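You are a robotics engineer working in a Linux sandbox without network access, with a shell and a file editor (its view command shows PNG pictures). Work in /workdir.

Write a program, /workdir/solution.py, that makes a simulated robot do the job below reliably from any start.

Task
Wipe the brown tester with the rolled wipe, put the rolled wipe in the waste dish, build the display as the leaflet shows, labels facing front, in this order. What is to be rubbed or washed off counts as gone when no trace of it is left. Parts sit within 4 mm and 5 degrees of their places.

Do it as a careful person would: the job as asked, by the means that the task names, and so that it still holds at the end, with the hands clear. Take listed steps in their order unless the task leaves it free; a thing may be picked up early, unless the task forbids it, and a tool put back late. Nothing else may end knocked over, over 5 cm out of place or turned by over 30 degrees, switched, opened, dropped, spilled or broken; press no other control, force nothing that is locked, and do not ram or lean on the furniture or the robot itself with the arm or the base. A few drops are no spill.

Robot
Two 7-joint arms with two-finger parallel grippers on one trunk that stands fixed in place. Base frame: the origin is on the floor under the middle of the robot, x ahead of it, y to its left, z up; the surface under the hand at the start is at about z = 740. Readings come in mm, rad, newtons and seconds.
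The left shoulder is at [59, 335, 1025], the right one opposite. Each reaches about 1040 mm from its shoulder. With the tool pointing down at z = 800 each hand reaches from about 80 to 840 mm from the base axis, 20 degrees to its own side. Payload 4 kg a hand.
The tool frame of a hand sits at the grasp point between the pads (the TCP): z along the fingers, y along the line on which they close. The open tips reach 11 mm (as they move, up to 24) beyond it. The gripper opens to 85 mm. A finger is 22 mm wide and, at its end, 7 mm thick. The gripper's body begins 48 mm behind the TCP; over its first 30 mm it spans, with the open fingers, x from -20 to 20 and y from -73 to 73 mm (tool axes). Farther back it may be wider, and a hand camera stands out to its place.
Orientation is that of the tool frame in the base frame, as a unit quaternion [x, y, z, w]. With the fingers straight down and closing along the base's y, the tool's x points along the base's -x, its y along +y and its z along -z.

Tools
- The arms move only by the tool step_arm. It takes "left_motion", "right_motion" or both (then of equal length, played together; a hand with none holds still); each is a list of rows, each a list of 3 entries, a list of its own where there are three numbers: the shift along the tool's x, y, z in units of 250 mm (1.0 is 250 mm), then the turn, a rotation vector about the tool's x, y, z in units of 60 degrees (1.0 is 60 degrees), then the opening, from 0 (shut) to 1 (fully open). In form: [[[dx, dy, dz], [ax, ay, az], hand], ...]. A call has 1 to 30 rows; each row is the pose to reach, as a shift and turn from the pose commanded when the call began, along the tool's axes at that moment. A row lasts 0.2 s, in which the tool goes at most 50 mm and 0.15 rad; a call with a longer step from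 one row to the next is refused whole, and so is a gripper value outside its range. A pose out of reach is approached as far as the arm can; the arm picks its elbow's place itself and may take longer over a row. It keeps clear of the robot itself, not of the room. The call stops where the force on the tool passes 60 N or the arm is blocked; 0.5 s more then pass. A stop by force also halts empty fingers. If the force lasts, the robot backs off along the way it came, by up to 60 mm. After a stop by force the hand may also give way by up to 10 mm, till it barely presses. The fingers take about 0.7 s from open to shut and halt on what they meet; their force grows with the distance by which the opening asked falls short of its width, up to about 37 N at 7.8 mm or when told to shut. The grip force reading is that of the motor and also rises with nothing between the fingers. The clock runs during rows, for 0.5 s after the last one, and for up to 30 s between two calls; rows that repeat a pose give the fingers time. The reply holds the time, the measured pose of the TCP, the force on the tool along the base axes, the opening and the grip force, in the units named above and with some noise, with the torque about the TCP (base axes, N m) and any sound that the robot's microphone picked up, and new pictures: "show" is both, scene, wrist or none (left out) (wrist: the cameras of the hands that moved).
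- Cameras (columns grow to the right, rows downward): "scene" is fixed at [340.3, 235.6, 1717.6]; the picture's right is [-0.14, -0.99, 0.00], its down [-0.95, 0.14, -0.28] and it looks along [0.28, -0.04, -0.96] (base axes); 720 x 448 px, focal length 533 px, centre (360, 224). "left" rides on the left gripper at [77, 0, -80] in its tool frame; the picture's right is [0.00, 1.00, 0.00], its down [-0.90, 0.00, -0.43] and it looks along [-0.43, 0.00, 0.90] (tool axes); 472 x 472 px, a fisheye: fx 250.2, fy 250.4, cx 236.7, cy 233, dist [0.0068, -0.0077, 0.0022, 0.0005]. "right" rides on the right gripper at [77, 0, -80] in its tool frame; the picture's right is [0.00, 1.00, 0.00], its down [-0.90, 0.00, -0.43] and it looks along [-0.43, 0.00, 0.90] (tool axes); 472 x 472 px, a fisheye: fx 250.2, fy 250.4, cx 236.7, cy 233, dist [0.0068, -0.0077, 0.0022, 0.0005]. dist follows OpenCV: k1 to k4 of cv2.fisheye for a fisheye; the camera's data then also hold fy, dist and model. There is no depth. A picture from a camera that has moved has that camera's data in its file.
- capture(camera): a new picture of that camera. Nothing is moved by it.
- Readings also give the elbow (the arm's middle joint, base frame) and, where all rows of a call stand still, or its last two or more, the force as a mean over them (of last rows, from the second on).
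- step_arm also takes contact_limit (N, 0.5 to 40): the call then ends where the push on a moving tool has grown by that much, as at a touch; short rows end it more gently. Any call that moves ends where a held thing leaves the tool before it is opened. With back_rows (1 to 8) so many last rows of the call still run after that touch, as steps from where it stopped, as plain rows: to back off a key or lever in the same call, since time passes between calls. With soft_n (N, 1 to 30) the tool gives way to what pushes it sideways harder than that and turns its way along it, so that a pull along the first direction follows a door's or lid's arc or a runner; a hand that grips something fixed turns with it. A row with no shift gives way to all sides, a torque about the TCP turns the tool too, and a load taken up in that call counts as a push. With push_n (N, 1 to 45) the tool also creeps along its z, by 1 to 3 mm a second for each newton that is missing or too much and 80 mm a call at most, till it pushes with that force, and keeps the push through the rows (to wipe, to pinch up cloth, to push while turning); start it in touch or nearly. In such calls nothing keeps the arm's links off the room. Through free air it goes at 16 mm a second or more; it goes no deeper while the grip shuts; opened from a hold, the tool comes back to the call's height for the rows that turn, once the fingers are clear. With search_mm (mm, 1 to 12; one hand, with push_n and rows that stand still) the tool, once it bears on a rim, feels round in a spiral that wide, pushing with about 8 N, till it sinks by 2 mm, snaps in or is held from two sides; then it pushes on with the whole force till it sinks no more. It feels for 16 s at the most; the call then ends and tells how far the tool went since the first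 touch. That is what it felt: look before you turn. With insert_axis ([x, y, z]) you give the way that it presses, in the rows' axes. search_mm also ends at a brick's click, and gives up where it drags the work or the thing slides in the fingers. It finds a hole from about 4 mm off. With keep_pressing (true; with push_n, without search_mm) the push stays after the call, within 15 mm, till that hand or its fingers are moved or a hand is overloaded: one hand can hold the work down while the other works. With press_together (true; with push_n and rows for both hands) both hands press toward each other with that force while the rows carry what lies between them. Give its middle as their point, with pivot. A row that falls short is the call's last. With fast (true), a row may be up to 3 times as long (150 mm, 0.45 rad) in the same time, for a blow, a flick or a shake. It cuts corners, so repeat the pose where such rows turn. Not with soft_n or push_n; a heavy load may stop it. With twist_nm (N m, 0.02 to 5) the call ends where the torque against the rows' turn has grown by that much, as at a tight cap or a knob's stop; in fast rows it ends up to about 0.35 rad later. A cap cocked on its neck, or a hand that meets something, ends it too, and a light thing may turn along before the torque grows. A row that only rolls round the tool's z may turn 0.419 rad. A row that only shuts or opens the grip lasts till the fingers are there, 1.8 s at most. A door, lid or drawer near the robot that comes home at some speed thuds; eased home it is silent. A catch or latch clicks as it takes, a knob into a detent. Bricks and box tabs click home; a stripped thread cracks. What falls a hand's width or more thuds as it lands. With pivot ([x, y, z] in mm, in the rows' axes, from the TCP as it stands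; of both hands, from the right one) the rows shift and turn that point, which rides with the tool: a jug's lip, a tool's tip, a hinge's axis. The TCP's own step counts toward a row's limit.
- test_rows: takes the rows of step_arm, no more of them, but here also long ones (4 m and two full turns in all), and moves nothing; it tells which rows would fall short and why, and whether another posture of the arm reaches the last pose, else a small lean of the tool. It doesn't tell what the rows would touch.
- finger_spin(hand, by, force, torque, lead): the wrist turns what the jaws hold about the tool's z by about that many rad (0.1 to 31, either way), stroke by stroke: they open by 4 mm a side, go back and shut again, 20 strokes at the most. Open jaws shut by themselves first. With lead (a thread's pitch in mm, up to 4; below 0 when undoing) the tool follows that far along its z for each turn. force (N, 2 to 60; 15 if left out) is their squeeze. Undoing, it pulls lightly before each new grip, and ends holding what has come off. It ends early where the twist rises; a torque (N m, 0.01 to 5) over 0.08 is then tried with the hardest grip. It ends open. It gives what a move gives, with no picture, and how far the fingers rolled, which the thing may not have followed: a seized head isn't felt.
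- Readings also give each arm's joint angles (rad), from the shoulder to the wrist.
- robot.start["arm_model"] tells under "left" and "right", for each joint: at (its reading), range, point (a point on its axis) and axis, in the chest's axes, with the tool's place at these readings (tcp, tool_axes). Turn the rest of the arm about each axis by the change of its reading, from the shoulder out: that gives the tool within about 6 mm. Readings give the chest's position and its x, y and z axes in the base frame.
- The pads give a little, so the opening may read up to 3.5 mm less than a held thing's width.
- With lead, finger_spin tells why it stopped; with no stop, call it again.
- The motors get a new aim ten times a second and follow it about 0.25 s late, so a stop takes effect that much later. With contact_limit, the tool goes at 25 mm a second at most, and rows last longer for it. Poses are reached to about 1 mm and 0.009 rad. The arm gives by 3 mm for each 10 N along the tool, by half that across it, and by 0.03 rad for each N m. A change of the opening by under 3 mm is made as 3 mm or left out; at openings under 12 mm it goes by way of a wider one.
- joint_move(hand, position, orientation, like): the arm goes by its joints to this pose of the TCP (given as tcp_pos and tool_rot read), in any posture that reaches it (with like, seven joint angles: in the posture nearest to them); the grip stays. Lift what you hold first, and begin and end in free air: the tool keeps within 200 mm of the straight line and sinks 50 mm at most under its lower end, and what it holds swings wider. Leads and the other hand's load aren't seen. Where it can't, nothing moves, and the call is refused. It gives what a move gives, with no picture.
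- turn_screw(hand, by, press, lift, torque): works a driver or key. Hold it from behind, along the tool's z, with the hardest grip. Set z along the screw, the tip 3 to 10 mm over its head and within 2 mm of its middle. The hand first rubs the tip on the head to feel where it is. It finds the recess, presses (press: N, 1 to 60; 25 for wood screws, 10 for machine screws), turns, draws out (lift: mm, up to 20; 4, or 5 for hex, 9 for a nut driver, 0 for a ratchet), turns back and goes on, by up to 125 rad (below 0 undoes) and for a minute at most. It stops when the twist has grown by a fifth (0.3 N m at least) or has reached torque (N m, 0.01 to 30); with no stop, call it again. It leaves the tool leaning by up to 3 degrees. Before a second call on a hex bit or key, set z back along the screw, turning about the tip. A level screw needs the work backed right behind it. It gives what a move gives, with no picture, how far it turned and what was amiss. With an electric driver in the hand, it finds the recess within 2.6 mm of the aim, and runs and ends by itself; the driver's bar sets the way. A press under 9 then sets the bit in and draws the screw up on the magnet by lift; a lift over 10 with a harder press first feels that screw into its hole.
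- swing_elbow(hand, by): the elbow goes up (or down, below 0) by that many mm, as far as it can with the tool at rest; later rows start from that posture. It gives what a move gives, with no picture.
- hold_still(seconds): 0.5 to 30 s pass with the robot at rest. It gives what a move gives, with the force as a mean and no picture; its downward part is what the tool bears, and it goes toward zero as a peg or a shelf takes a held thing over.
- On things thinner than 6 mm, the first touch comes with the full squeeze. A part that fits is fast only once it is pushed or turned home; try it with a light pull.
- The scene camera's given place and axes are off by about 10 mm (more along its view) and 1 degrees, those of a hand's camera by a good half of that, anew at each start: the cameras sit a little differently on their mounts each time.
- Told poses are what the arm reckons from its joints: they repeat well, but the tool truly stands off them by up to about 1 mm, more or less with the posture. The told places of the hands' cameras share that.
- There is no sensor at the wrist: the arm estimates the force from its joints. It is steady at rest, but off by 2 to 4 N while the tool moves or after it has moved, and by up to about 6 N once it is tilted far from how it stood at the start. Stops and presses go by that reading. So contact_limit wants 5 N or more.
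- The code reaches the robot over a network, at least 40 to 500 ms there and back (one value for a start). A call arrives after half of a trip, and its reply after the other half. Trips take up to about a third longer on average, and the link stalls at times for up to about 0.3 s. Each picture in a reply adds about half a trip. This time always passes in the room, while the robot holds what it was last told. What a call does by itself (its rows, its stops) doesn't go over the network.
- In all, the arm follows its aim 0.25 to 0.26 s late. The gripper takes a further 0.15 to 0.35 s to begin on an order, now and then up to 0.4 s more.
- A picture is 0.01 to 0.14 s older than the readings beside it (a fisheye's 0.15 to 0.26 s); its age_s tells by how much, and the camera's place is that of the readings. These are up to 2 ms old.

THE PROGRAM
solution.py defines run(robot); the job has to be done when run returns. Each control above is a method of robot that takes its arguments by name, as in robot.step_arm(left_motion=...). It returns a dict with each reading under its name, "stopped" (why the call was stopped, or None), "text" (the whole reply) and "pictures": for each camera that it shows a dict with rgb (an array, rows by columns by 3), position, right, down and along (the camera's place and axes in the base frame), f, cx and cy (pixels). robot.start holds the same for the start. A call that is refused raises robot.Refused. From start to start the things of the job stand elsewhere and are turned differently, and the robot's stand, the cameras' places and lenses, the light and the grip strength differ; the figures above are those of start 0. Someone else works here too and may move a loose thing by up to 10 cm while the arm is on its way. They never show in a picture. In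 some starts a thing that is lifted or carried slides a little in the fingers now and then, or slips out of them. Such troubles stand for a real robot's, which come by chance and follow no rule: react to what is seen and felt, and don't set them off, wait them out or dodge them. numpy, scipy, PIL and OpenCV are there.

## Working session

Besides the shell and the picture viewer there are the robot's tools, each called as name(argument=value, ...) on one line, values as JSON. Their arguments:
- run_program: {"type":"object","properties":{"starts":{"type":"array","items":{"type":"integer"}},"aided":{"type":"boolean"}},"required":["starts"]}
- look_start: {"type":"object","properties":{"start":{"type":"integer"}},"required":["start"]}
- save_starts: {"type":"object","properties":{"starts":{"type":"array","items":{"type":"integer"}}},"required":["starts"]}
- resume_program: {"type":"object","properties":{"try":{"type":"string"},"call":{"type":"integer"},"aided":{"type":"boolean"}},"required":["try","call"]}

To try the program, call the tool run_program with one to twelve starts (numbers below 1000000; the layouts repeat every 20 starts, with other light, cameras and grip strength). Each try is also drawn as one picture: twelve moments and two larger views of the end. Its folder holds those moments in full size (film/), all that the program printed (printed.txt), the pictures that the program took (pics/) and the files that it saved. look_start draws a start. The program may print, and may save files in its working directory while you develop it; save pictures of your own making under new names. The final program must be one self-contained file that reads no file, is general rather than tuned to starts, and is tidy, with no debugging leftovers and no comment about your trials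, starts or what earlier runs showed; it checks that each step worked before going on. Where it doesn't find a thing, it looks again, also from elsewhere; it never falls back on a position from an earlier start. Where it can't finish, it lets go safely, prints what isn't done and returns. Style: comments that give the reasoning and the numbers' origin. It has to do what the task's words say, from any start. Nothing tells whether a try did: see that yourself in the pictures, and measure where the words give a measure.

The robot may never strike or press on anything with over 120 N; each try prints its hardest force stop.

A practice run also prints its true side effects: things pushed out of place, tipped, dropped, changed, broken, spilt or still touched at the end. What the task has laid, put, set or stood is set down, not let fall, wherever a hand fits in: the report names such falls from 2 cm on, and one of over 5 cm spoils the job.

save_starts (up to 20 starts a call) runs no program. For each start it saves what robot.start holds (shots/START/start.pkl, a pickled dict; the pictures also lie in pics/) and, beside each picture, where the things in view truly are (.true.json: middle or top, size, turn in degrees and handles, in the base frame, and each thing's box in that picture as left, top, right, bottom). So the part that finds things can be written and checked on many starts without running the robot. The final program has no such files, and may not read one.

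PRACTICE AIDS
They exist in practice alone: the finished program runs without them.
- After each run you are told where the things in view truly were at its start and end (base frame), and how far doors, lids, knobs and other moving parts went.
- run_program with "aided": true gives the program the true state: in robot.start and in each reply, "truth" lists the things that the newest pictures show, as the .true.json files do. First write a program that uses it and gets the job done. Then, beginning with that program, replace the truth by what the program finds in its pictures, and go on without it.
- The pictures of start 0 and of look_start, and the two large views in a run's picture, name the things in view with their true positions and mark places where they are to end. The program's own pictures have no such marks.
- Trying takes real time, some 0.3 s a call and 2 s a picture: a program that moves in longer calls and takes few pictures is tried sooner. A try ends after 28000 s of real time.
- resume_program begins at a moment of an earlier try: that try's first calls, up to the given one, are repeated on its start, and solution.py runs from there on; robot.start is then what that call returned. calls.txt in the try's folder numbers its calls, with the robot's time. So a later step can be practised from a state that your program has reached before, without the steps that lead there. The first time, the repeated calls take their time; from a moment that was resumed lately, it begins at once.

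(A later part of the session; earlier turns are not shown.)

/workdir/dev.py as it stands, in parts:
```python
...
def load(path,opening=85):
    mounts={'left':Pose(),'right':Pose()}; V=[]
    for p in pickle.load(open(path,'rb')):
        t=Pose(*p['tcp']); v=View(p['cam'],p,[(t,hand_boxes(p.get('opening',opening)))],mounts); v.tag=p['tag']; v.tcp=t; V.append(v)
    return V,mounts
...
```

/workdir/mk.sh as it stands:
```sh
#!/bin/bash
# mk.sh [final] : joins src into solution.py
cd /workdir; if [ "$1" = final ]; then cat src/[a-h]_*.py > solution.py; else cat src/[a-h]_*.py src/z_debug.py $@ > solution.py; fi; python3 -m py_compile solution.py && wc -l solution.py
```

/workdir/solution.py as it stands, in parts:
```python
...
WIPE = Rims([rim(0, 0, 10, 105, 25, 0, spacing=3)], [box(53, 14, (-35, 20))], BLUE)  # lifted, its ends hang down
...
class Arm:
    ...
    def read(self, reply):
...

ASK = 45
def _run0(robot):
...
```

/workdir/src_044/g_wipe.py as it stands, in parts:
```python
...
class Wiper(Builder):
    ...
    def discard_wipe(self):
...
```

View /workdir/v/a.png

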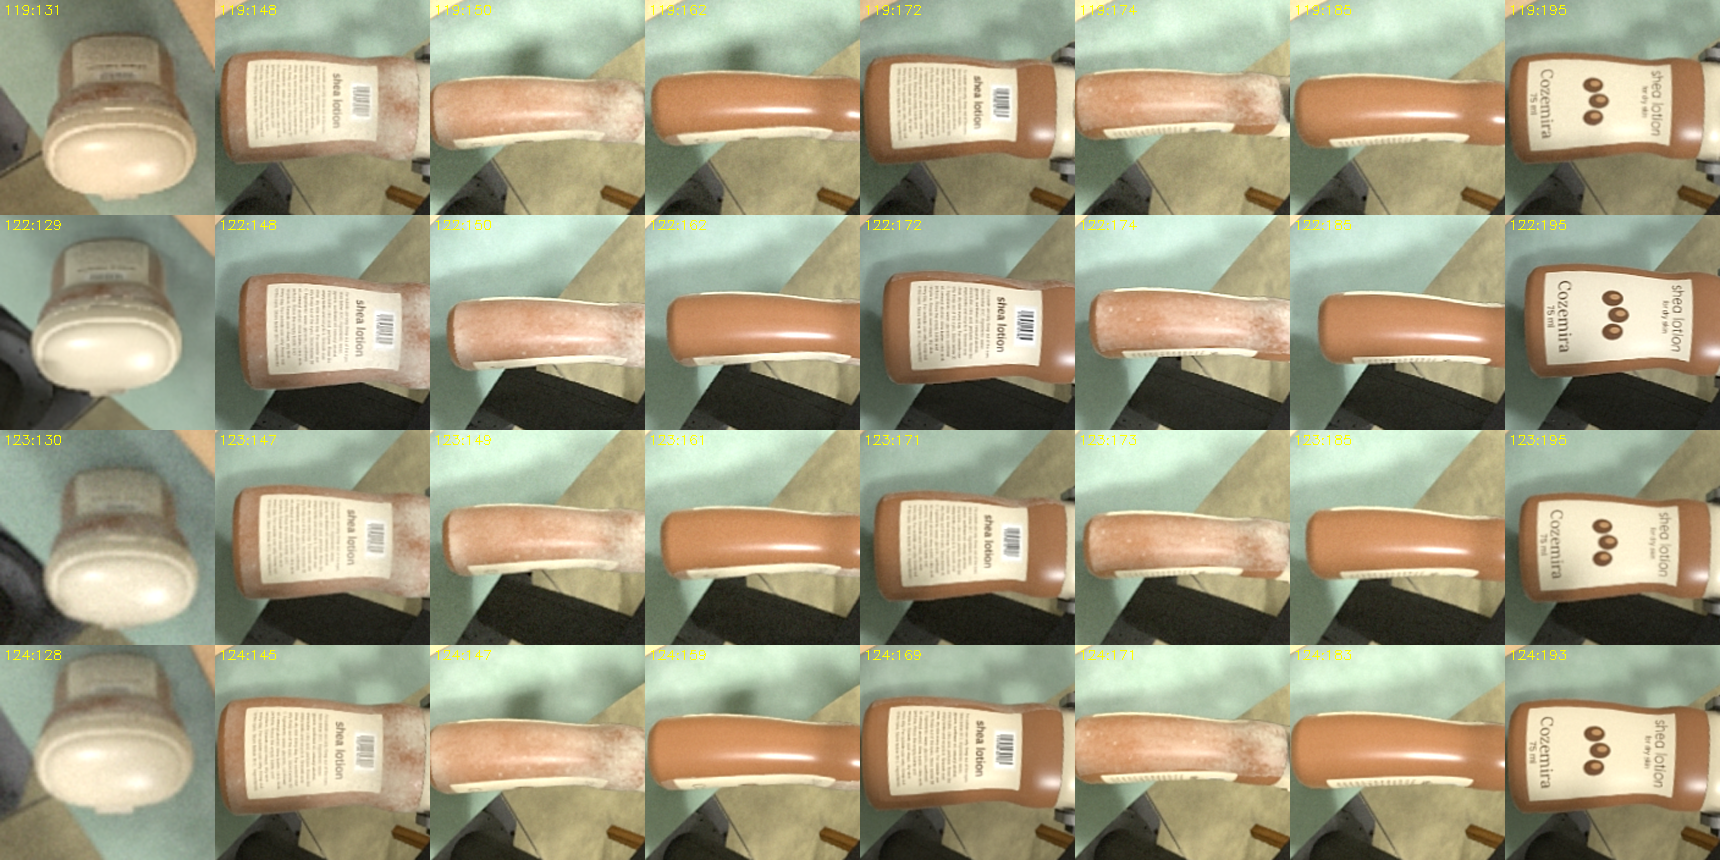

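```bash
cd /workdir; sed -i 's/^ASK = 45/ASK = 0/' src/y_121.txt; ./mk.sh src/y_121.txt
```

```text
2234 solution.py
```

resume_program(try="044_start121", call=115, aided=true)

```text
start 121: the program ran to its end; ended at 325 s after 5 calls; force stops 0; side effects: display brown is still touched; display brown/flip is still touched; display wipe is still touched; picture: runs/046_start121/film.png
truly, at the start (base frame, mm): rolled wipe middle [506.0, -200.0, 757.0], its own corners [[500.0, -148.0, 764.0], [498.0, -168.0, 761.0], [514.0, -170.0, 750.0], [515.0, -144.0, 752.0]], 11% lying open; brown tester middle [549.0, -64.0, 801.0], turned -93.0 degrees; display dish top [531.0, 456.0, 752.0], turned -83.0 degrees; side cheek middle [669.0, 549.0, 810.0], turned -83.0 degrees; side cheek middle [633.0, 454.0, 810.0], turned -83.0 degrees; header card middle [721.0, 511.0, 805.0], turned -83.0 degrees; front rail middle [581.0, 492.0, 764.0], turned -83.0 degrees; pink tester middle [700.0, -219.0, 816.0], turned -95.0 degrees; teal tester middle [697.0, -40.0, 816.0], turned 93.0 degrees; orange tester middle [674.0, -135.0, 816.0], turned -81.0 degrees; grey tester middle [600.0, -221.0, 801.0], turned -76.0 degrees; brown tester's flip lid middle [549.0, -64.0, 858.0], turned to -0.0 degrees (shut 0.0, open 150.0); grey tester's flip lid middle [599.0, -221.0, 858.0], turned to -0.0 degrees (shut 0.0, open 150.0); orange tester's flip lid middle [673.0, -136.0, 887.0], turned to -0.0 degrees (shut 0.0, open 150.0); pink tester's flip lid middle [699.0, -219.0, 887.0], turned to -0.0 degrees (shut 0.0, open 150.0); waste dish middle [531.0, 456.0, 762.0], turned -83.0 degrees
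truly, at the end (base frame, mm): rolled wipe middle [508.0, 286.0, 926.0], its own corners [[506.0, 338.0, 935.0], [506.0, 318.0, 932.0], [508.0, 318.0, 907.0], [514.0, 341.0, 907.0]], 7% lying open; brown tester middle [506.0, 129.0, 830.0], turned -30.0 degrees; side cheek middle [669.0, 549.0, 810.0], turned -83.0 degrees; side cheek middle [633.0, 454.0, 810.0], turned -83.0 degrees; header card middle [721.0, 511.0, 805.0], turned -83.0 degrees; front rail middle [581.0, 492.0, 764.0], turned -83.0 degrees; pink tester middle [700.0, -219.0, 816.0], turned -95.0 degrees; teal tester middle [697.0, -40.0, 816.0], turned 93.0 degrees; orange tester middle [674.0, -135.0, 816.0], turned -81.0 degrees; grey tester middle [600.0, -221.0, 801.0], turned -76.0 degrees; brown tester's flip lid middle [506.0, 129.0, 887.0], turned to -0.0 degrees (shut 0.0, open 150.0); display base middle [625.0, 170.0, 763.0], turned -90.0 degrees; waste dish middle [531.0, 456.0, 762.0], turned -83.0 degrees; teal tester's flip lid middle [697.0, -40.0, 887.0], turned to -0.0 degrees (shut 0.0, open 150.0); parts board middle [616.0, 497.0, 751.0], turned -83.0 degrees; orange tester's flip lid middle [673.0, -136.0, 887.0], turned to -0.0 degrees (shut 0.0, open 150.0)
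truly, parts that move: brown tester's flip lid turns from 0 (shut) to 150 (open) degrees: -0 at the start, -0 to -0 on the way, -0 at the end; grey tester's flip lid turns from 0 (shut) to 150 (open) degrees: -0 at the start, -0 to -0 on the way, -0 at the end; orange tester's flip lid turns from 0 (shut) to 150 (open) degrees: -0 at the start, -0 to -0 on the way, -0 at the end; pink tester's flip lid turns from 0 (shut) to 150 (open) degrees: -0 at the start, -0 to -0 on the way, -0 at the end; teal tester's flip lid turns from 0 (shut) to 150 (open) degrees: -0 at the start, -0 to -0 on the way, -0 at the end
gap 54.9 34.4
gap 54.9
a [506. 130. 894.] 54.9 [{'centre': [506.0, 129.0, 830.0], 'yaw': -30.0, 'tilt': 0}]
```

```bash
cd /workdir && cp final_044.py solution.py && ls && wc -l src/* && cat src/h_run* && grep -n "def let_go" -A45 src/f_job*
```

```text
__pycache__
ba.py
crop.py
dev.py
dry.py
dryw.py
e.py
ed.py
exp.py
exp_wipe.py
fake.py
final_040.py
final_044.py
geo.py
kin.py
lg.sh
lib0.py
lib1.py
mk.sh
mkres.py
mos.py
pics
runs
sh.sh
shots
solution.py
src
src_020
src_023
src_025
src_027pre
src_034pre
src_035
src_037
src_038
src_040
src_044
start0
t1.py
t10.py
t11.py
t12.py
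t13.py
t14.py
t15.py
t16.py
t17.py
t18.py
t19.py
t2.py
t20.py
t21.py
t22.py
t23.py
t24.py
t25.py
t26.py
t27.py
t28.py
t29.py
t3.py
t30.py
t31.py
t32.py
t33.py
t34.py
t35.py
t36.py
t37.py
t38.py
t39.py
t4.py
t40.py
t41.py
t42.py
t43.py
t44.py
t45.py
t46.py
t47.py
t48.py
t49.py
t5.py
t50.py
t51.py
t52.py
t53.py
t54.py
t55.py
t56.py
t57.py
t58.py
t59.py
t6.py
t60.py
t61.py
t62.py
t63.py
t64.py
t65.py
t66.py
t67.py
t68.py
t69.py
t7.py
t70.py
t71.py
t72.py
t73.py
t74.py
t75.py
t76.py
t77.py
t78.py
t79.py
t8.py
t80.py
t81.py
t82.py
t9.py
tr.py
v
   146 src/a_geometry.py
   187 src/b_shapes.py
   342 src/c_vision.py
   418 src/d_motion.py
   298 src/e_finder.py
   480 src/f_job.py
   252 src/g_wipe.py
    18 src/h_run.py
    25 src/y_118.txt
    12 src/y_121.txt
    15 src/y_drop.txt
    11 src/y_exp.txt
    10 src/y_fake.txt
    20 src/y_lean.txt
     3 src/y_noasm.txt
     2 src/y_nowipe.txt
    11 src/y_push.txt
    15 src/y_res.txt
    81 src/z_debug.py
  2346 total


def run(robot):
    job = Wiper(robot)
    steps = [("find the things", job.survey), ("wipe the brown tester's lid", job.wipe_lid),
             ("wipe the brown tester's sides", job.wipe_sides), ("put the wipe in the waste dish", job.discard_wipe),
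             ("set the brown tester aside", job.put_aside),
             *((f"set the {name} in the display", job.install, name) for name in SEATS),
             ("check the display", job.review)]
    for done, (_, *step) in enumerate(steps):
        try:
            job.insist(*step)
        except Trouble as trouble:
            print(f"Stopped: {trouble}. Not done: {'; '.join(words for words, *_ in steps[done:])}.")
            break
    job.let_go()
    for doubt in job.doubts:
        print(f"Not confirmed: {doubt}.")
468:    def let_go(self):
469-        """Sets down whatever is held and takes the hands away."""
470-        for arm in self.arms:
471-            with contextlib.suppress(Trouble, self.robot.Refused):
472-                if arm.load and arm.load.shape is not WIPE:
473-                    self.carry(arm.load, self.stops(arm.load))
474-            with contextlib.suppress(Trouble, self.robot.Refused):
475-                if arm.load:
476-                    self.move(arm, arm.aim + (TABLE - arm.load.pose.p[2]) * Z, contact_limit=8)
477-                    self.release(arm)
478-        for arm in self.arms:
479-            with contextlib.suppress(Trouble, self.robot.Refused):
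480-                self.park(arm)
```

```bash
cd /workdir && cat src/g_wipe*
```

```text
# ---------------------------------------------------------------------------
# Wiping. The right hand holds the brown tester, the left one the wipe.
# ---------------------------------------------------------------------------

# The tool in the axes of the spot that it rubs (z into the surface). It leans by 30 degrees,
# so that the corner of the fingertips, which the wipe covers, follows the tester's curves.
RUBBING = Pose(-turn(Y, 30) @ FINGERTIP, turn(Y, 30))
# For the lid the tester is held across its middle, nearly level so that the camera is clear of
# the left hand. For the sides it is held by its rounded top.
LID_GRIPS = [Grip(68 * Z, tool_axes(yaw, 78), SHORT.width(72, yaw), 20) for yaw in (90, 270)]
CAP_GRIPS = [Grip(104 * Z, tool_axes(yaw, 0), 53.5, 20, wobble=1.5) for yaw in (90, 270)]
SPINS = (-90, 0, 90, 180)  # narrow and wide sides in turn, within the last joint's range


def blueness(colours, percent=50):
    return np.percentile(np.log(colours[..., 2] / colours[..., 0]), percent)


class Station:
    """A place on the strip of table to wipe at. The left hand works from the side of `bearing`."""

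    def __init__(self, y, bearing):
        self.upright = standing(STRIP_X - 3, y, TABLE, bearing - 90)
        self.seats = [Seat(self.upright * standing(0, 0, 0, yaw)) for yaw in (0, 180)]
        # Leaning by 50 degrees toward the right hand, the tester offers its side to the left one.
        self.lean = self.upright.R @ turn(X, 50) @ turn(Z, -12)
        self.inward = self.lean @ turn(X, 90)
        self.waiting = self.on_lid(self.upright, -70) + 170 * Y
        self.watching = Pose(self.upright.p + 13 * Z, self.inward) * Pose((-100, 55, -90))

    @staticmethod
    def on_lid(tester, depth, across=0):
        """The left tool, leaning toward its own side, with its fingertips `depth` under the lid's top."""
        return Pose(tester.at((across, 0, SHORT.height - depth)), turn(Z, -90) @ DOWN) * RUBBING

    def holder(self, spin, hold):
        """The right tool, spun about its axis, such that the edge of the tester's foot rests on the table.

        Pressed on, the tester would swing between the fingers; the table stops that.
        """
        R = self.lean @ turn(Z, spin + 90) @ DOWN
        foot = self.upright.p - (SHORT.skin @ (R @ hold.R)[2]).min() * Z
        return Pose(foot - R @ hold.p, R)

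    def on_side(self, tester, z, depth):
        """The left tool, with its fingertips `depth` under the tester's skin at height z."""
        inward = self.inward[:, 2]
        radius = (SHORT.surface(max(z, 4), np.arange(0, 360, 5)) * FLAT @ (inward @ tester.R)).max()
        return Pose(tester.at((0, 0, z)) + (depth - radius) * inward, self.inward) * RUBBING


class Wiper(Builder):
    """Wipes the brown tester's lid and its four sides, and throws the wipe away."""

    station = None

    def station_cost(self, station):
        """Both arms work most easily near y = 120; what counts more is room for the hands and the tester."""
        hold = CAP_GRIPS[0].hold
        holders = [station.holder(spin, hold) for spin in range(0, 360, 45)]
        rubbers = [station.on_side(holders[0] * hold, z, 0) for z in (0, 95)]
        solids = self.solids(skip=[self.things["brown"], self.left.load])
        gaps = [clearance(poses, body, solids) for poses, body in (
            ([station.upright * LID_GRIPS[0].pose, *holders], [(Pose(), hand_boxes(70) + WRIST_BOXES)]),
            ([station.waiting, station.watching, *rubbers], [(Pose(), hand_boxes(4) + WRIST_BOXES)]),
            ([station.upright], [(Pose(), SHORT.boxes)]))]
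        return abs(station.upright.p[1] - 120) / 50 + (np.maximum(1 - np.concatenate(gaps) / 25, 0) ** 2).sum() * 4

    def stand_at_station(self):
        """Brings the brown tester to a station unless it stands at one."""
        brown = self.things["brown"]
        if self.station and not self.holder(brown):
            offsets = np.abs([seat.pose.offset(brown.pose) for seat in self.station.seats])
            if (offsets < (6, 6, 3, 0.1, 0.1, 0.15)).all(1).any():
                return
        middle = self.things["base"].pose.p[1]
        stations = [Station(middle + shift, bearing) for shift in range(-100, 101, 20) for bearing in (52, 45, 59)]
        self.station = min(stations, key=self.station_cost)
        if not brown.has_fallen and not self.holder(brown):
            self.settle_label(brown)
        self.carry(brown, self.station.seats)

    def take_wipe(self):
        wipe, grips = self.things["wipe"], grips_for(WIPE)
        if not self.left.load:
            costs = self.pick_costs(self.left, wipe, grips)
            if np.isinf(costs.min()):
                raise Trouble("the left hand can't get at the wipe")
            self.pick(self.left, wipe, grips[costs.argmin()], 60)
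            self.left.hold = grips[0].hold  # it is limp, and hangs alike from every pinch

    def hover(self, grips):
        """Brings the right hand over the tester, for that grip which has the camera toward the left hand."""
        brown = self.things["brown"]
        grip = max(grips, key=lambda grip: (brown.pose * grip.pose).R[:, 0] @ self.station.upright.R[:, 1])
        tool, self.right.opening = brown.pose * grip.pose + 60 * Z, grip.opening
        self.lean_into(self.right, tool, tool.p)
        return grip

    def hold_tester(self, grips):
        """With the wipe in the left hand, the right one takes hold of the tester at its station."""
        self.stand_at_station()
        self.take_wipe()
        self.travel(self.left, self.station.waiting)
        self.grasp(self.right, self.things["brown"], self.hover(grips))

    def touch(self, tool_at):
        """The depth at which the wipe bears on the tester; `tool_at` gives the left tool for a depth."""
        for _ in range(2):
            self.move(self.left, tool_at(-10), 15)
            touched = self.move(self.left, tool_at(12), 2, contact_limit=7)
            depth = (self.left.pose.at(FINGERTIP) - tool_at(0).at(FINGERTIP)) @ (tool_at(1).p - tool_at(0).p)
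            if touched and depth > -6:
                return depth
        raise Trouble("the wipe doesn't meet the tester where it should")

    def rub_lid(self, press):
        """Strokes across the lid, `press` mm deeper than the first touch."""
        left, brown = self.left, self.things["brown"]
        self.hold_tester(LID_GRIPS)
        above = Station.on_lid(brown.pose, -50)
        self.move(left, above)
        depth = self.touch(lambda depth: Station.on_lid(brown.pose, depth)) + press
        # The arm lags by a row, so each end of a stroke is given twice.
        strokes = [Station.on_lid(brown.pose, depth, across) for across in (20, 20, -20, -20) * 6 + (0,)]
        self.play({left: strokes + chain([strokes[-1], above, self.station.waiting])})
        self.release(self.right)

    def lid_is_clean(self):
        """Dust is matt. The highlights of a clean lid are 15 % brighter than the rest, those of a dusty one 7 %."""
        brown = self.things["brown"]
        self.hover(CAP_GRIPS)
        view = self.snap(self.right)
        if not self.refit(brown, [view]):
            raise Moved(brown)
        points = level_grid(20, 11, SHORT.height - 1)
        points = points[np.linalg.norm(points[..., :2] / (20, 11), axis=-1) < 1]
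        brightness = view.colours(view.project(brown.pose.at(points))).mean(-1)
        return np.percentile(brightness, 98) > 1.11 * np.median(brightness)

    def wipe_lid(self):
        for press in (0.5, 1.5):
            self.rub_lid(press)
            if self.lid_is_clean():
                return
        self.doubts.append("dust may be left on the brown tester's lid")

    def watch(self, spin):
        """The colours of the side that is up, by height (mm) and angle.

        The picture of a narrow side also tells how the tester sits in the fingers.
        """
        view = self.snap(self.left)
        pose = self.gauge(self.right, [view])
        if spin % 180:
            self.right.hold = self.right.pose.inverse() * pose
        middle = 90 * round(azimuth(pose.local(view.camera.p)) / 90)
        points = SHORT.surface(np.arange(100)[:, None], middle + np.arange(-30, 31, 3))
        return view.colours(view.project(pose.at(points))) + 1

    def side_is_clean(self, spin, white):
        """Dust turns the brown grey all over, a highlight only in places, so the brownest fifth of a band counts.

        In blueness that is 0.6 or more under the label's white when it is clean, and 0.5 at most when it is dusty.
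        """
        colours = self.watch(spin)
        label = 4 + np.diff(np.median(colours[4:19, :, 1], 1)).argmax()  # the height at which the label begins
        bands = ((8, 22), (30, 48), (56, 72), (82, 88)) if spin % 180 else ((label - 3, label - 1), (81, 87))
        return all(blueness(colours[low:high], 20) < white - 0.55 for low, high in bands)

    def rub_side(self, spin, press):
        """Strokes along one side, `press` mm deeper than the first touch."""
        left, right, station = self.left, self.right, self.station
        if spin % 180 == 0:  # between the table and the wipe the tester swings back into line with the fingers
            right.hold = right.hold.turned(turn(Y, np.degrees(np.arcsin(right.hold.R[0, 2]))), PINCH)
        holder = station.holder(spin, right.hold)
        tester = holder * right.hold
        self.play({right: straight(right.aim, holder, 8), left: straight(left.aim, station.on_side(tester, 30, -35))})
        depth = self.touch(lambda depth: station.on_side(tester, 30, depth)) + press
        top = 86 if spin % 180 else 95  # the right hand's fingers cover the narrow sides from z = 96 on
        self.play({left: [station.on_side(tester, z, depth) for z in (0, 0, 32, 64, top, top, 64, 32) * 6]})
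        if spin % 180:
            # Under the fingers there is no room for a stroke, so the tester is rolled under the wipe.
            angles = (0, 0) + (15, 30, 10, -10, -30, -15, 0) * 5
            holders = [holder * Pose(R=turn(Z, angle)) + 4 * Z for angle in angles]  # its foot clear of the table
            rubbers = [station.on_side(pose * right.hold, top, depth) for pose in holders]
            self.play({right: holders, left: [station.on_side(tester, 64, depth), *rubbers[1:]]})
        self.play({left: chain([left.aim, station.on_side(tester, 60, -35), station.watching])})
        self.lift(right, 20)

    def roll_to(self, spin, now):
        """Rolls the lifted tester from one spin to another; a row that only rolls may turn by 24 degrees."""
        angles = np.linspace(0, now - spin, abs(now - spin) // 22 + 2)
        self.play({self.right: [self.right.aim * Pose(R=turn(Z, angle)) for angle in angles[1:]]})

    def wipe_sides(self):
        left, right = self.arms
        self.hold_tester(CAP_GRIPS)
        self.lift(right, 30)
        tool = self.station.holder(0, right.hold) + 25 * Z
        self.lean_into(right, tool, (tool * right.hold).p)
        self.travel(left, self.station.watching)
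        white = blueness(self.watch(0)[20:32])  # the label's plain lower part
        for before, spin in zip((0, *SPINS), SPINS):
            self.roll_to(spin, before)
            if spin % 180:
                self.watch(spin)
            for press in (1.5, 2.5, 3.5):
                self.rub_side(spin, press)
                if self.side_is_clean(spin, white):
                    break
            else:
                self.doubts.append("dust may be left on a side of the brown tester")
        self.roll_to(0, SPINS[-1])
        self.move(right, self.station.holder(0, right.hold))

    def dish_is_filled(self, bearing):
        """The wipe's creases show: the log brightness changes by 0.028 a mm or more, on the bare floor by 0.015."""
        dish = self.things["dish"]
        view = self.look(self.left, dish, dish.pose.at(DISH.edges[0]), bearing, 70, 230)
        brightness = np.log(view.colours(view.project(dish.pose.at(level_grid(60, 20, 8)))).mean(-1) + 10)
        return np.hypot(*np.gradient(cv2.GaussianBlur(brightness, (0, 0), 1.5))).mean() > 0.021

    def discard_wipe(self):
        left, dish, wipe = self.left, self.things["dish"], self.things["wipe"]
        self.take_wipe()
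        if not self.refit(dish, [self.look(left, dish, dish.pose.at(DISH.edges[0]), 180, 65, 300)]):
            raise Moved(dish)
        seat, grips = Seat(dish.pose + 5 * Z, hover=(0, 0, 80)), grips_for(WIPE)
        grip = grips[self.grip_costs(left, dish, seat, grips).argmin()]
        self.travel(left, seat.pose * grip.backed(80))
        self.move(left, seat.pose * grip.pose, 20)
        left.hold, wipe.pose = grip.hold, seat.pose
        self.release(left, 18)  # opened any wider, the fingers would wedge in the dish
        with contextlib.suppress(NoWay):
            if self.dish_is_filled(180) or self.dish_is_filled(120):
                return
        if self.relocate(wipe, self.look_around(left, wipe, dish.pose.p), 200, [wipe]):
            raise Trouble("the wipe fell beside the dish")
        self.doubts.append("the wipe was not seen in the dish")

    def put_aside(self):
        """The clean tester waits on the tray, with its label to the front."""
        brown, front = self.things["brown"], self.things["base"].pose.yaw
        if self.right.load:
            self.park(self.left)
            self.lift(self.right, 25)
            self.carry(brown, [min(self.stops(brown), key=lambda stop: abs(wrap(stop.pose.yaw - front)) / 60
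                                   + 2 * (stop.pose.p[2] == TABLE)
                                   + self.grip_costs(self.right, brown, stop, [self.right.grip])[0])])
```

```bash
cd /workdir && cat >> src/g_wipe.py <<'EOF'

    def let_go(self):
        """A wipe that is still in the hand belongs in the dish, even when the job is given up."""
        if self.left.load and self.left.load.shape is WIPE:
            with contextlib.suppress(Trouble, self.robot.Refused):
                self.discard_wipe()
        super().let_go()
EOF
./mk.sh; timeout 200 python3 dryw.py 1 2>&1 | tail -8; ./mk.sh final; awk 'length>120' solution.py; diff solution.py final_044.py; python3 -c "import ast;ast.parse(open('solution.py').read())"
```

```text
2229 solution.py
1 bro:L0/0.0h40/0,x507 wi30/0.4 [y110 b59 c2.5]h48/0,x506 z748 y-90 | t 426 cloth 202 cpu 3 {}
2148 solution.py
2125,2131d2124
<     def let_go(self):
<         """A wipe that is still in the hand belongs in the dish, even when the job is given up."""
<         if self.left.load and self.left.load.shape is WIPE:
<             with contextlib.suppress(Trouble, self.robot.Refused):
<                 self.discard_wipe()
<         super().let_go()
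< 
```

```bash
cd /workdir && nproc; uptime; ls -ld --time-style=full-iso runs/04[4-6]*; for d in runs/044*; do echo $d; ls -l --time-style=full-iso $d | head -12; tail -1 $d/calls.txt; ls $d/pics | wc -l; done
```

```text
2
 13:43:20 up  5:47,  0 users,  load average: 0.08, 0.02, 0.01
drwxr-xr-x 4 agent agent 4096 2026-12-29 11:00:56.082145731 +0000 runs/044_start119
drwxr-xr-x 4 agent agent 4096 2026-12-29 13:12:34.562434414 +0000 runs/044_start121
drwxr-xr-x 4 agent agent 4096 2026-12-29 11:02:30.494149182 +0000 runs/044_start122
drwxr-xr-x 4 agent agent 4096 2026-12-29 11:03:15.206150816 +0000 runs/044_start123
drwxr-xr-x 4 agent agent 4096 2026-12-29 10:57:23.694137968 +0000 runs/044_start124
drwxr-xr-x 4 agent agent 4096 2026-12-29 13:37:07.218488239 +0000 runs/045_start121
drwxr-xr-x 4 agent agent 4096 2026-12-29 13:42:06.670499183 +0000 runs/046_start121
runs/044_start119
total 1496
-rw-r--r-- 1 agent agent    9209 1970-01-01 00:00:00.000000000 +0000 calls.txt
drwxr-xr-x 2 agent agent    4096 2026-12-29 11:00:56.034145729 +0000 film
-rw-r--r-- 1 agent agent 1385363 1970-01-01 00:00:00.000000000 +0000 film.png
drwxr-xr-x 2 agent agent   12288 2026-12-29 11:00:18.441893912 +0000 pics
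-rw-r--r-- 1 agent agent       0 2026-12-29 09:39:00.318121401 +0000 printed.txt
-rw-r--r-- 1 agent agent  114082 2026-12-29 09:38:59.941966050 +0000 solution.py
442 1165.5 s step_arm
230
runs/044_start121
total 1480
-rw-r--r-- 1 agent agent    6663 1970-01-01 00:00:00.000000000 +0000 calls.txt
drwxr-xr-x 2 agent agent    4096 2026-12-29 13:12:34.478434411 +0000 film
-rw-r--r-- 1 agent agent 1370425 1970-01-01 00:00:00.000000000 +0000 film.png
drwxr-xr-x 2 agent agent   12288 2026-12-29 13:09:59.233105891 +0000 pics
-rw-r--r-- 1 agent agent     436 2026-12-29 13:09:59.242428737 +0000 printed.txt
-rw-r--r-- 1 agent agent  114082 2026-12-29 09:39:25.108805173 +0000 solution.py
322 1128.3 s joint_move
244
runs/044_start122
total 1488
-rw-r--r-- 1 agent agent    9424 1970-01-01 00:00:00.000000000 +0000 calls.txt
drwxr-xr-x 2 agent agent    4096 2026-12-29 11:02:30.450149180 +0000 film
-rw-r--r-- 1 agent agent 1379933 1970-01-01 00:00:00.000000000 +0000 film.png
drwxr-xr-x 2 agent agent   12288 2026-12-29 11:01:55.781584170 +0000 pics
-rw-r--r-- 1 agent agent       0 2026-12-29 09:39:02.201966133 +0000 printed.txt
-rw-r--r-- 1 agent agent  114082 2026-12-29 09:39:01.873874338 +0000 solution.py
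451 1232.2 s step_arm
230
runs/044_start123
total 1468
-rw-r--r-- 1 agent agent   10509 1970-01-01 00:00:00.000000000 +0000 calls.txt
drwxr-xr-x 2 agent agent    4096 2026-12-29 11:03:15.158150814 +0000 film
-rw-r--r-- 1 agent agent 1358387 1970-01-01 00:00:00.000000000 +0000 film.png
drwxr-xr-x 2 agent agent   12288 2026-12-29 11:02:41.641604997 +0000 pics
-rw-r--r-- 1 agent agent       0 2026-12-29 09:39:02.257025165 +0000 printed.txt
-rw-r--r-- 1 agent agent  114082 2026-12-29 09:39:01.937341584 +0000 solution.py
501 1329.1 s step_arm
270
runs/044_start124
total 1524
-rw-r--r-- 1 agent agent    9524 1970-01-01 00:00:00.000000000 +0000 calls.txt
drwxr-xr-x 2 agent agent    4096 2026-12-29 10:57:23.642137967 +0000 film
-rw-r--r-- 1 agent agent 1416493 1970-01-01 00:00:00.000000000 +0000 film.png
drwxr-xr-x 2 agent agent   12288 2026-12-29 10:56:54.139404869 +0000 pics
-rw-r--r-- 1 agent agent       0 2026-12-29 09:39:00.315029521 +0000 printed.txt
-rw-r--r-- 1 agent agent  114082 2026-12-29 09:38:59.955712602 +0000 solution.py
457 1159.0 s step_arm
230
```

```bash
cd /workdir && python3 - <<'EOF'
import os,glob,time,collections
g=collections.defaultdict(list)
for d in sorted(glob.glob('runs/*')):
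    n=os.path.basename(d)
    try:
        a=os.path.getmtime(d+'/solution.py'); b=os.path.getmtime(d+'/film')
        last=open(d+'/calls.txt').read().strip().split('\n')[-1].split()
    except Exception as e:
        continue
    g[n[:3]].append((n[9:],a,b,last[1]))
for k,v in g.items():
    t0=min(x[1] for x in v)
    if len(v)>=3:
        print(k,time.strftime('%d %H:%M',time.gmtime(t0)),' '.join(f"{n}:{(a-t0)/60:.0f}-{(b-t0)/60:.0f}" for n,a,b,l in v))
EOF
```

```text
043 29 09:23 16:0-15 4:0-14 7:0-14
044 29 09:38 119:0-82 121:0-214 122:0-84 123:0-84 124:0-78
```

```bash
cd /workdir && ls runs | tr '\n' ' '; echo
```

```text
002_start5 003_start0 004_start0 005_start0 006_start0 007_start0 008_start0 010_start0 010_start20 010_start40 010_start60 011_start0 011_start20 011_start40 011_start60 013_start0 013_start100 013_start120 013_start140 013_start20 013_start40 013_start60 013_start80 014_start0 014_start100 014_start120 014_start140 014_start20 014_start40 014_start60 014_start80 015_start40 016_start1 016_start10 016_start2 016_start3 016_start4 016_start5 016_start6 016_start7 016_start8 016_start9 017_start1 017_start2 017_start3 018_start1 019_start2 019_start5 020_start11 020_start13 020_start16 020_start18 020_start3 020_start4 020_start5 020_start9 021_start11 021_start20 021_start22 021_start25 021_start27 021_start33 021_start36 021_start39 022_start11 022_start20 022_start22 022_start25 022_start26 022_start30 022_start34 022_start39 023_start160 023_start42 023_start45 023_start47 023_start48 023_start52 023_start55 023_start59 024_start61 024_start62 024_start63 024_start64 024_start65 024_start66 025_start61 025_start62 025_start64 025_start65 025_start66 026_start72 026_start74 026_start75 026_start77 026_start78 026_start79 027_start62 028_start65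 029_start61 030_start61 031_start65 032_start61 033_start81 033_start82 033_start83 033_start84 033_start85 033_start86 033_start87 033_start88 034_start101 034_start89 034_start90 034_start91 034_start92 034_start93 034_start94 034_start95 034_start96 034_start97 034_start98 034_start99 035_start102 035_start103 035_start104 035_start105 035_start106 035_start107 036_start1 037_start108 037_start109 037_start110 037_start111 037_start112 037_start113 038_start103 038_start108 038_start109 038_start110 038_start25 038_start36 038_start52 038_start84 038_start89 038_start91 039_start108 039_start110 039_start22 039_start25 039_start36 039_start52 040_start114 040_start115 040_start116 040_start117 040_start118 041_start118 042_start118 043_start16 043_start4 043_start7 044_start119 044_start121 044_start122 044_start123 044_start124 045_start121 046_start121 
```

```bash
cd /workdir && cp solution.py final_047.py && cp -r src src_047 && grep -c "y_\|DEBUG\|open(" solution.py; grep -n "open(\|imwrite\|truth" solution.py
```

```text
12
```

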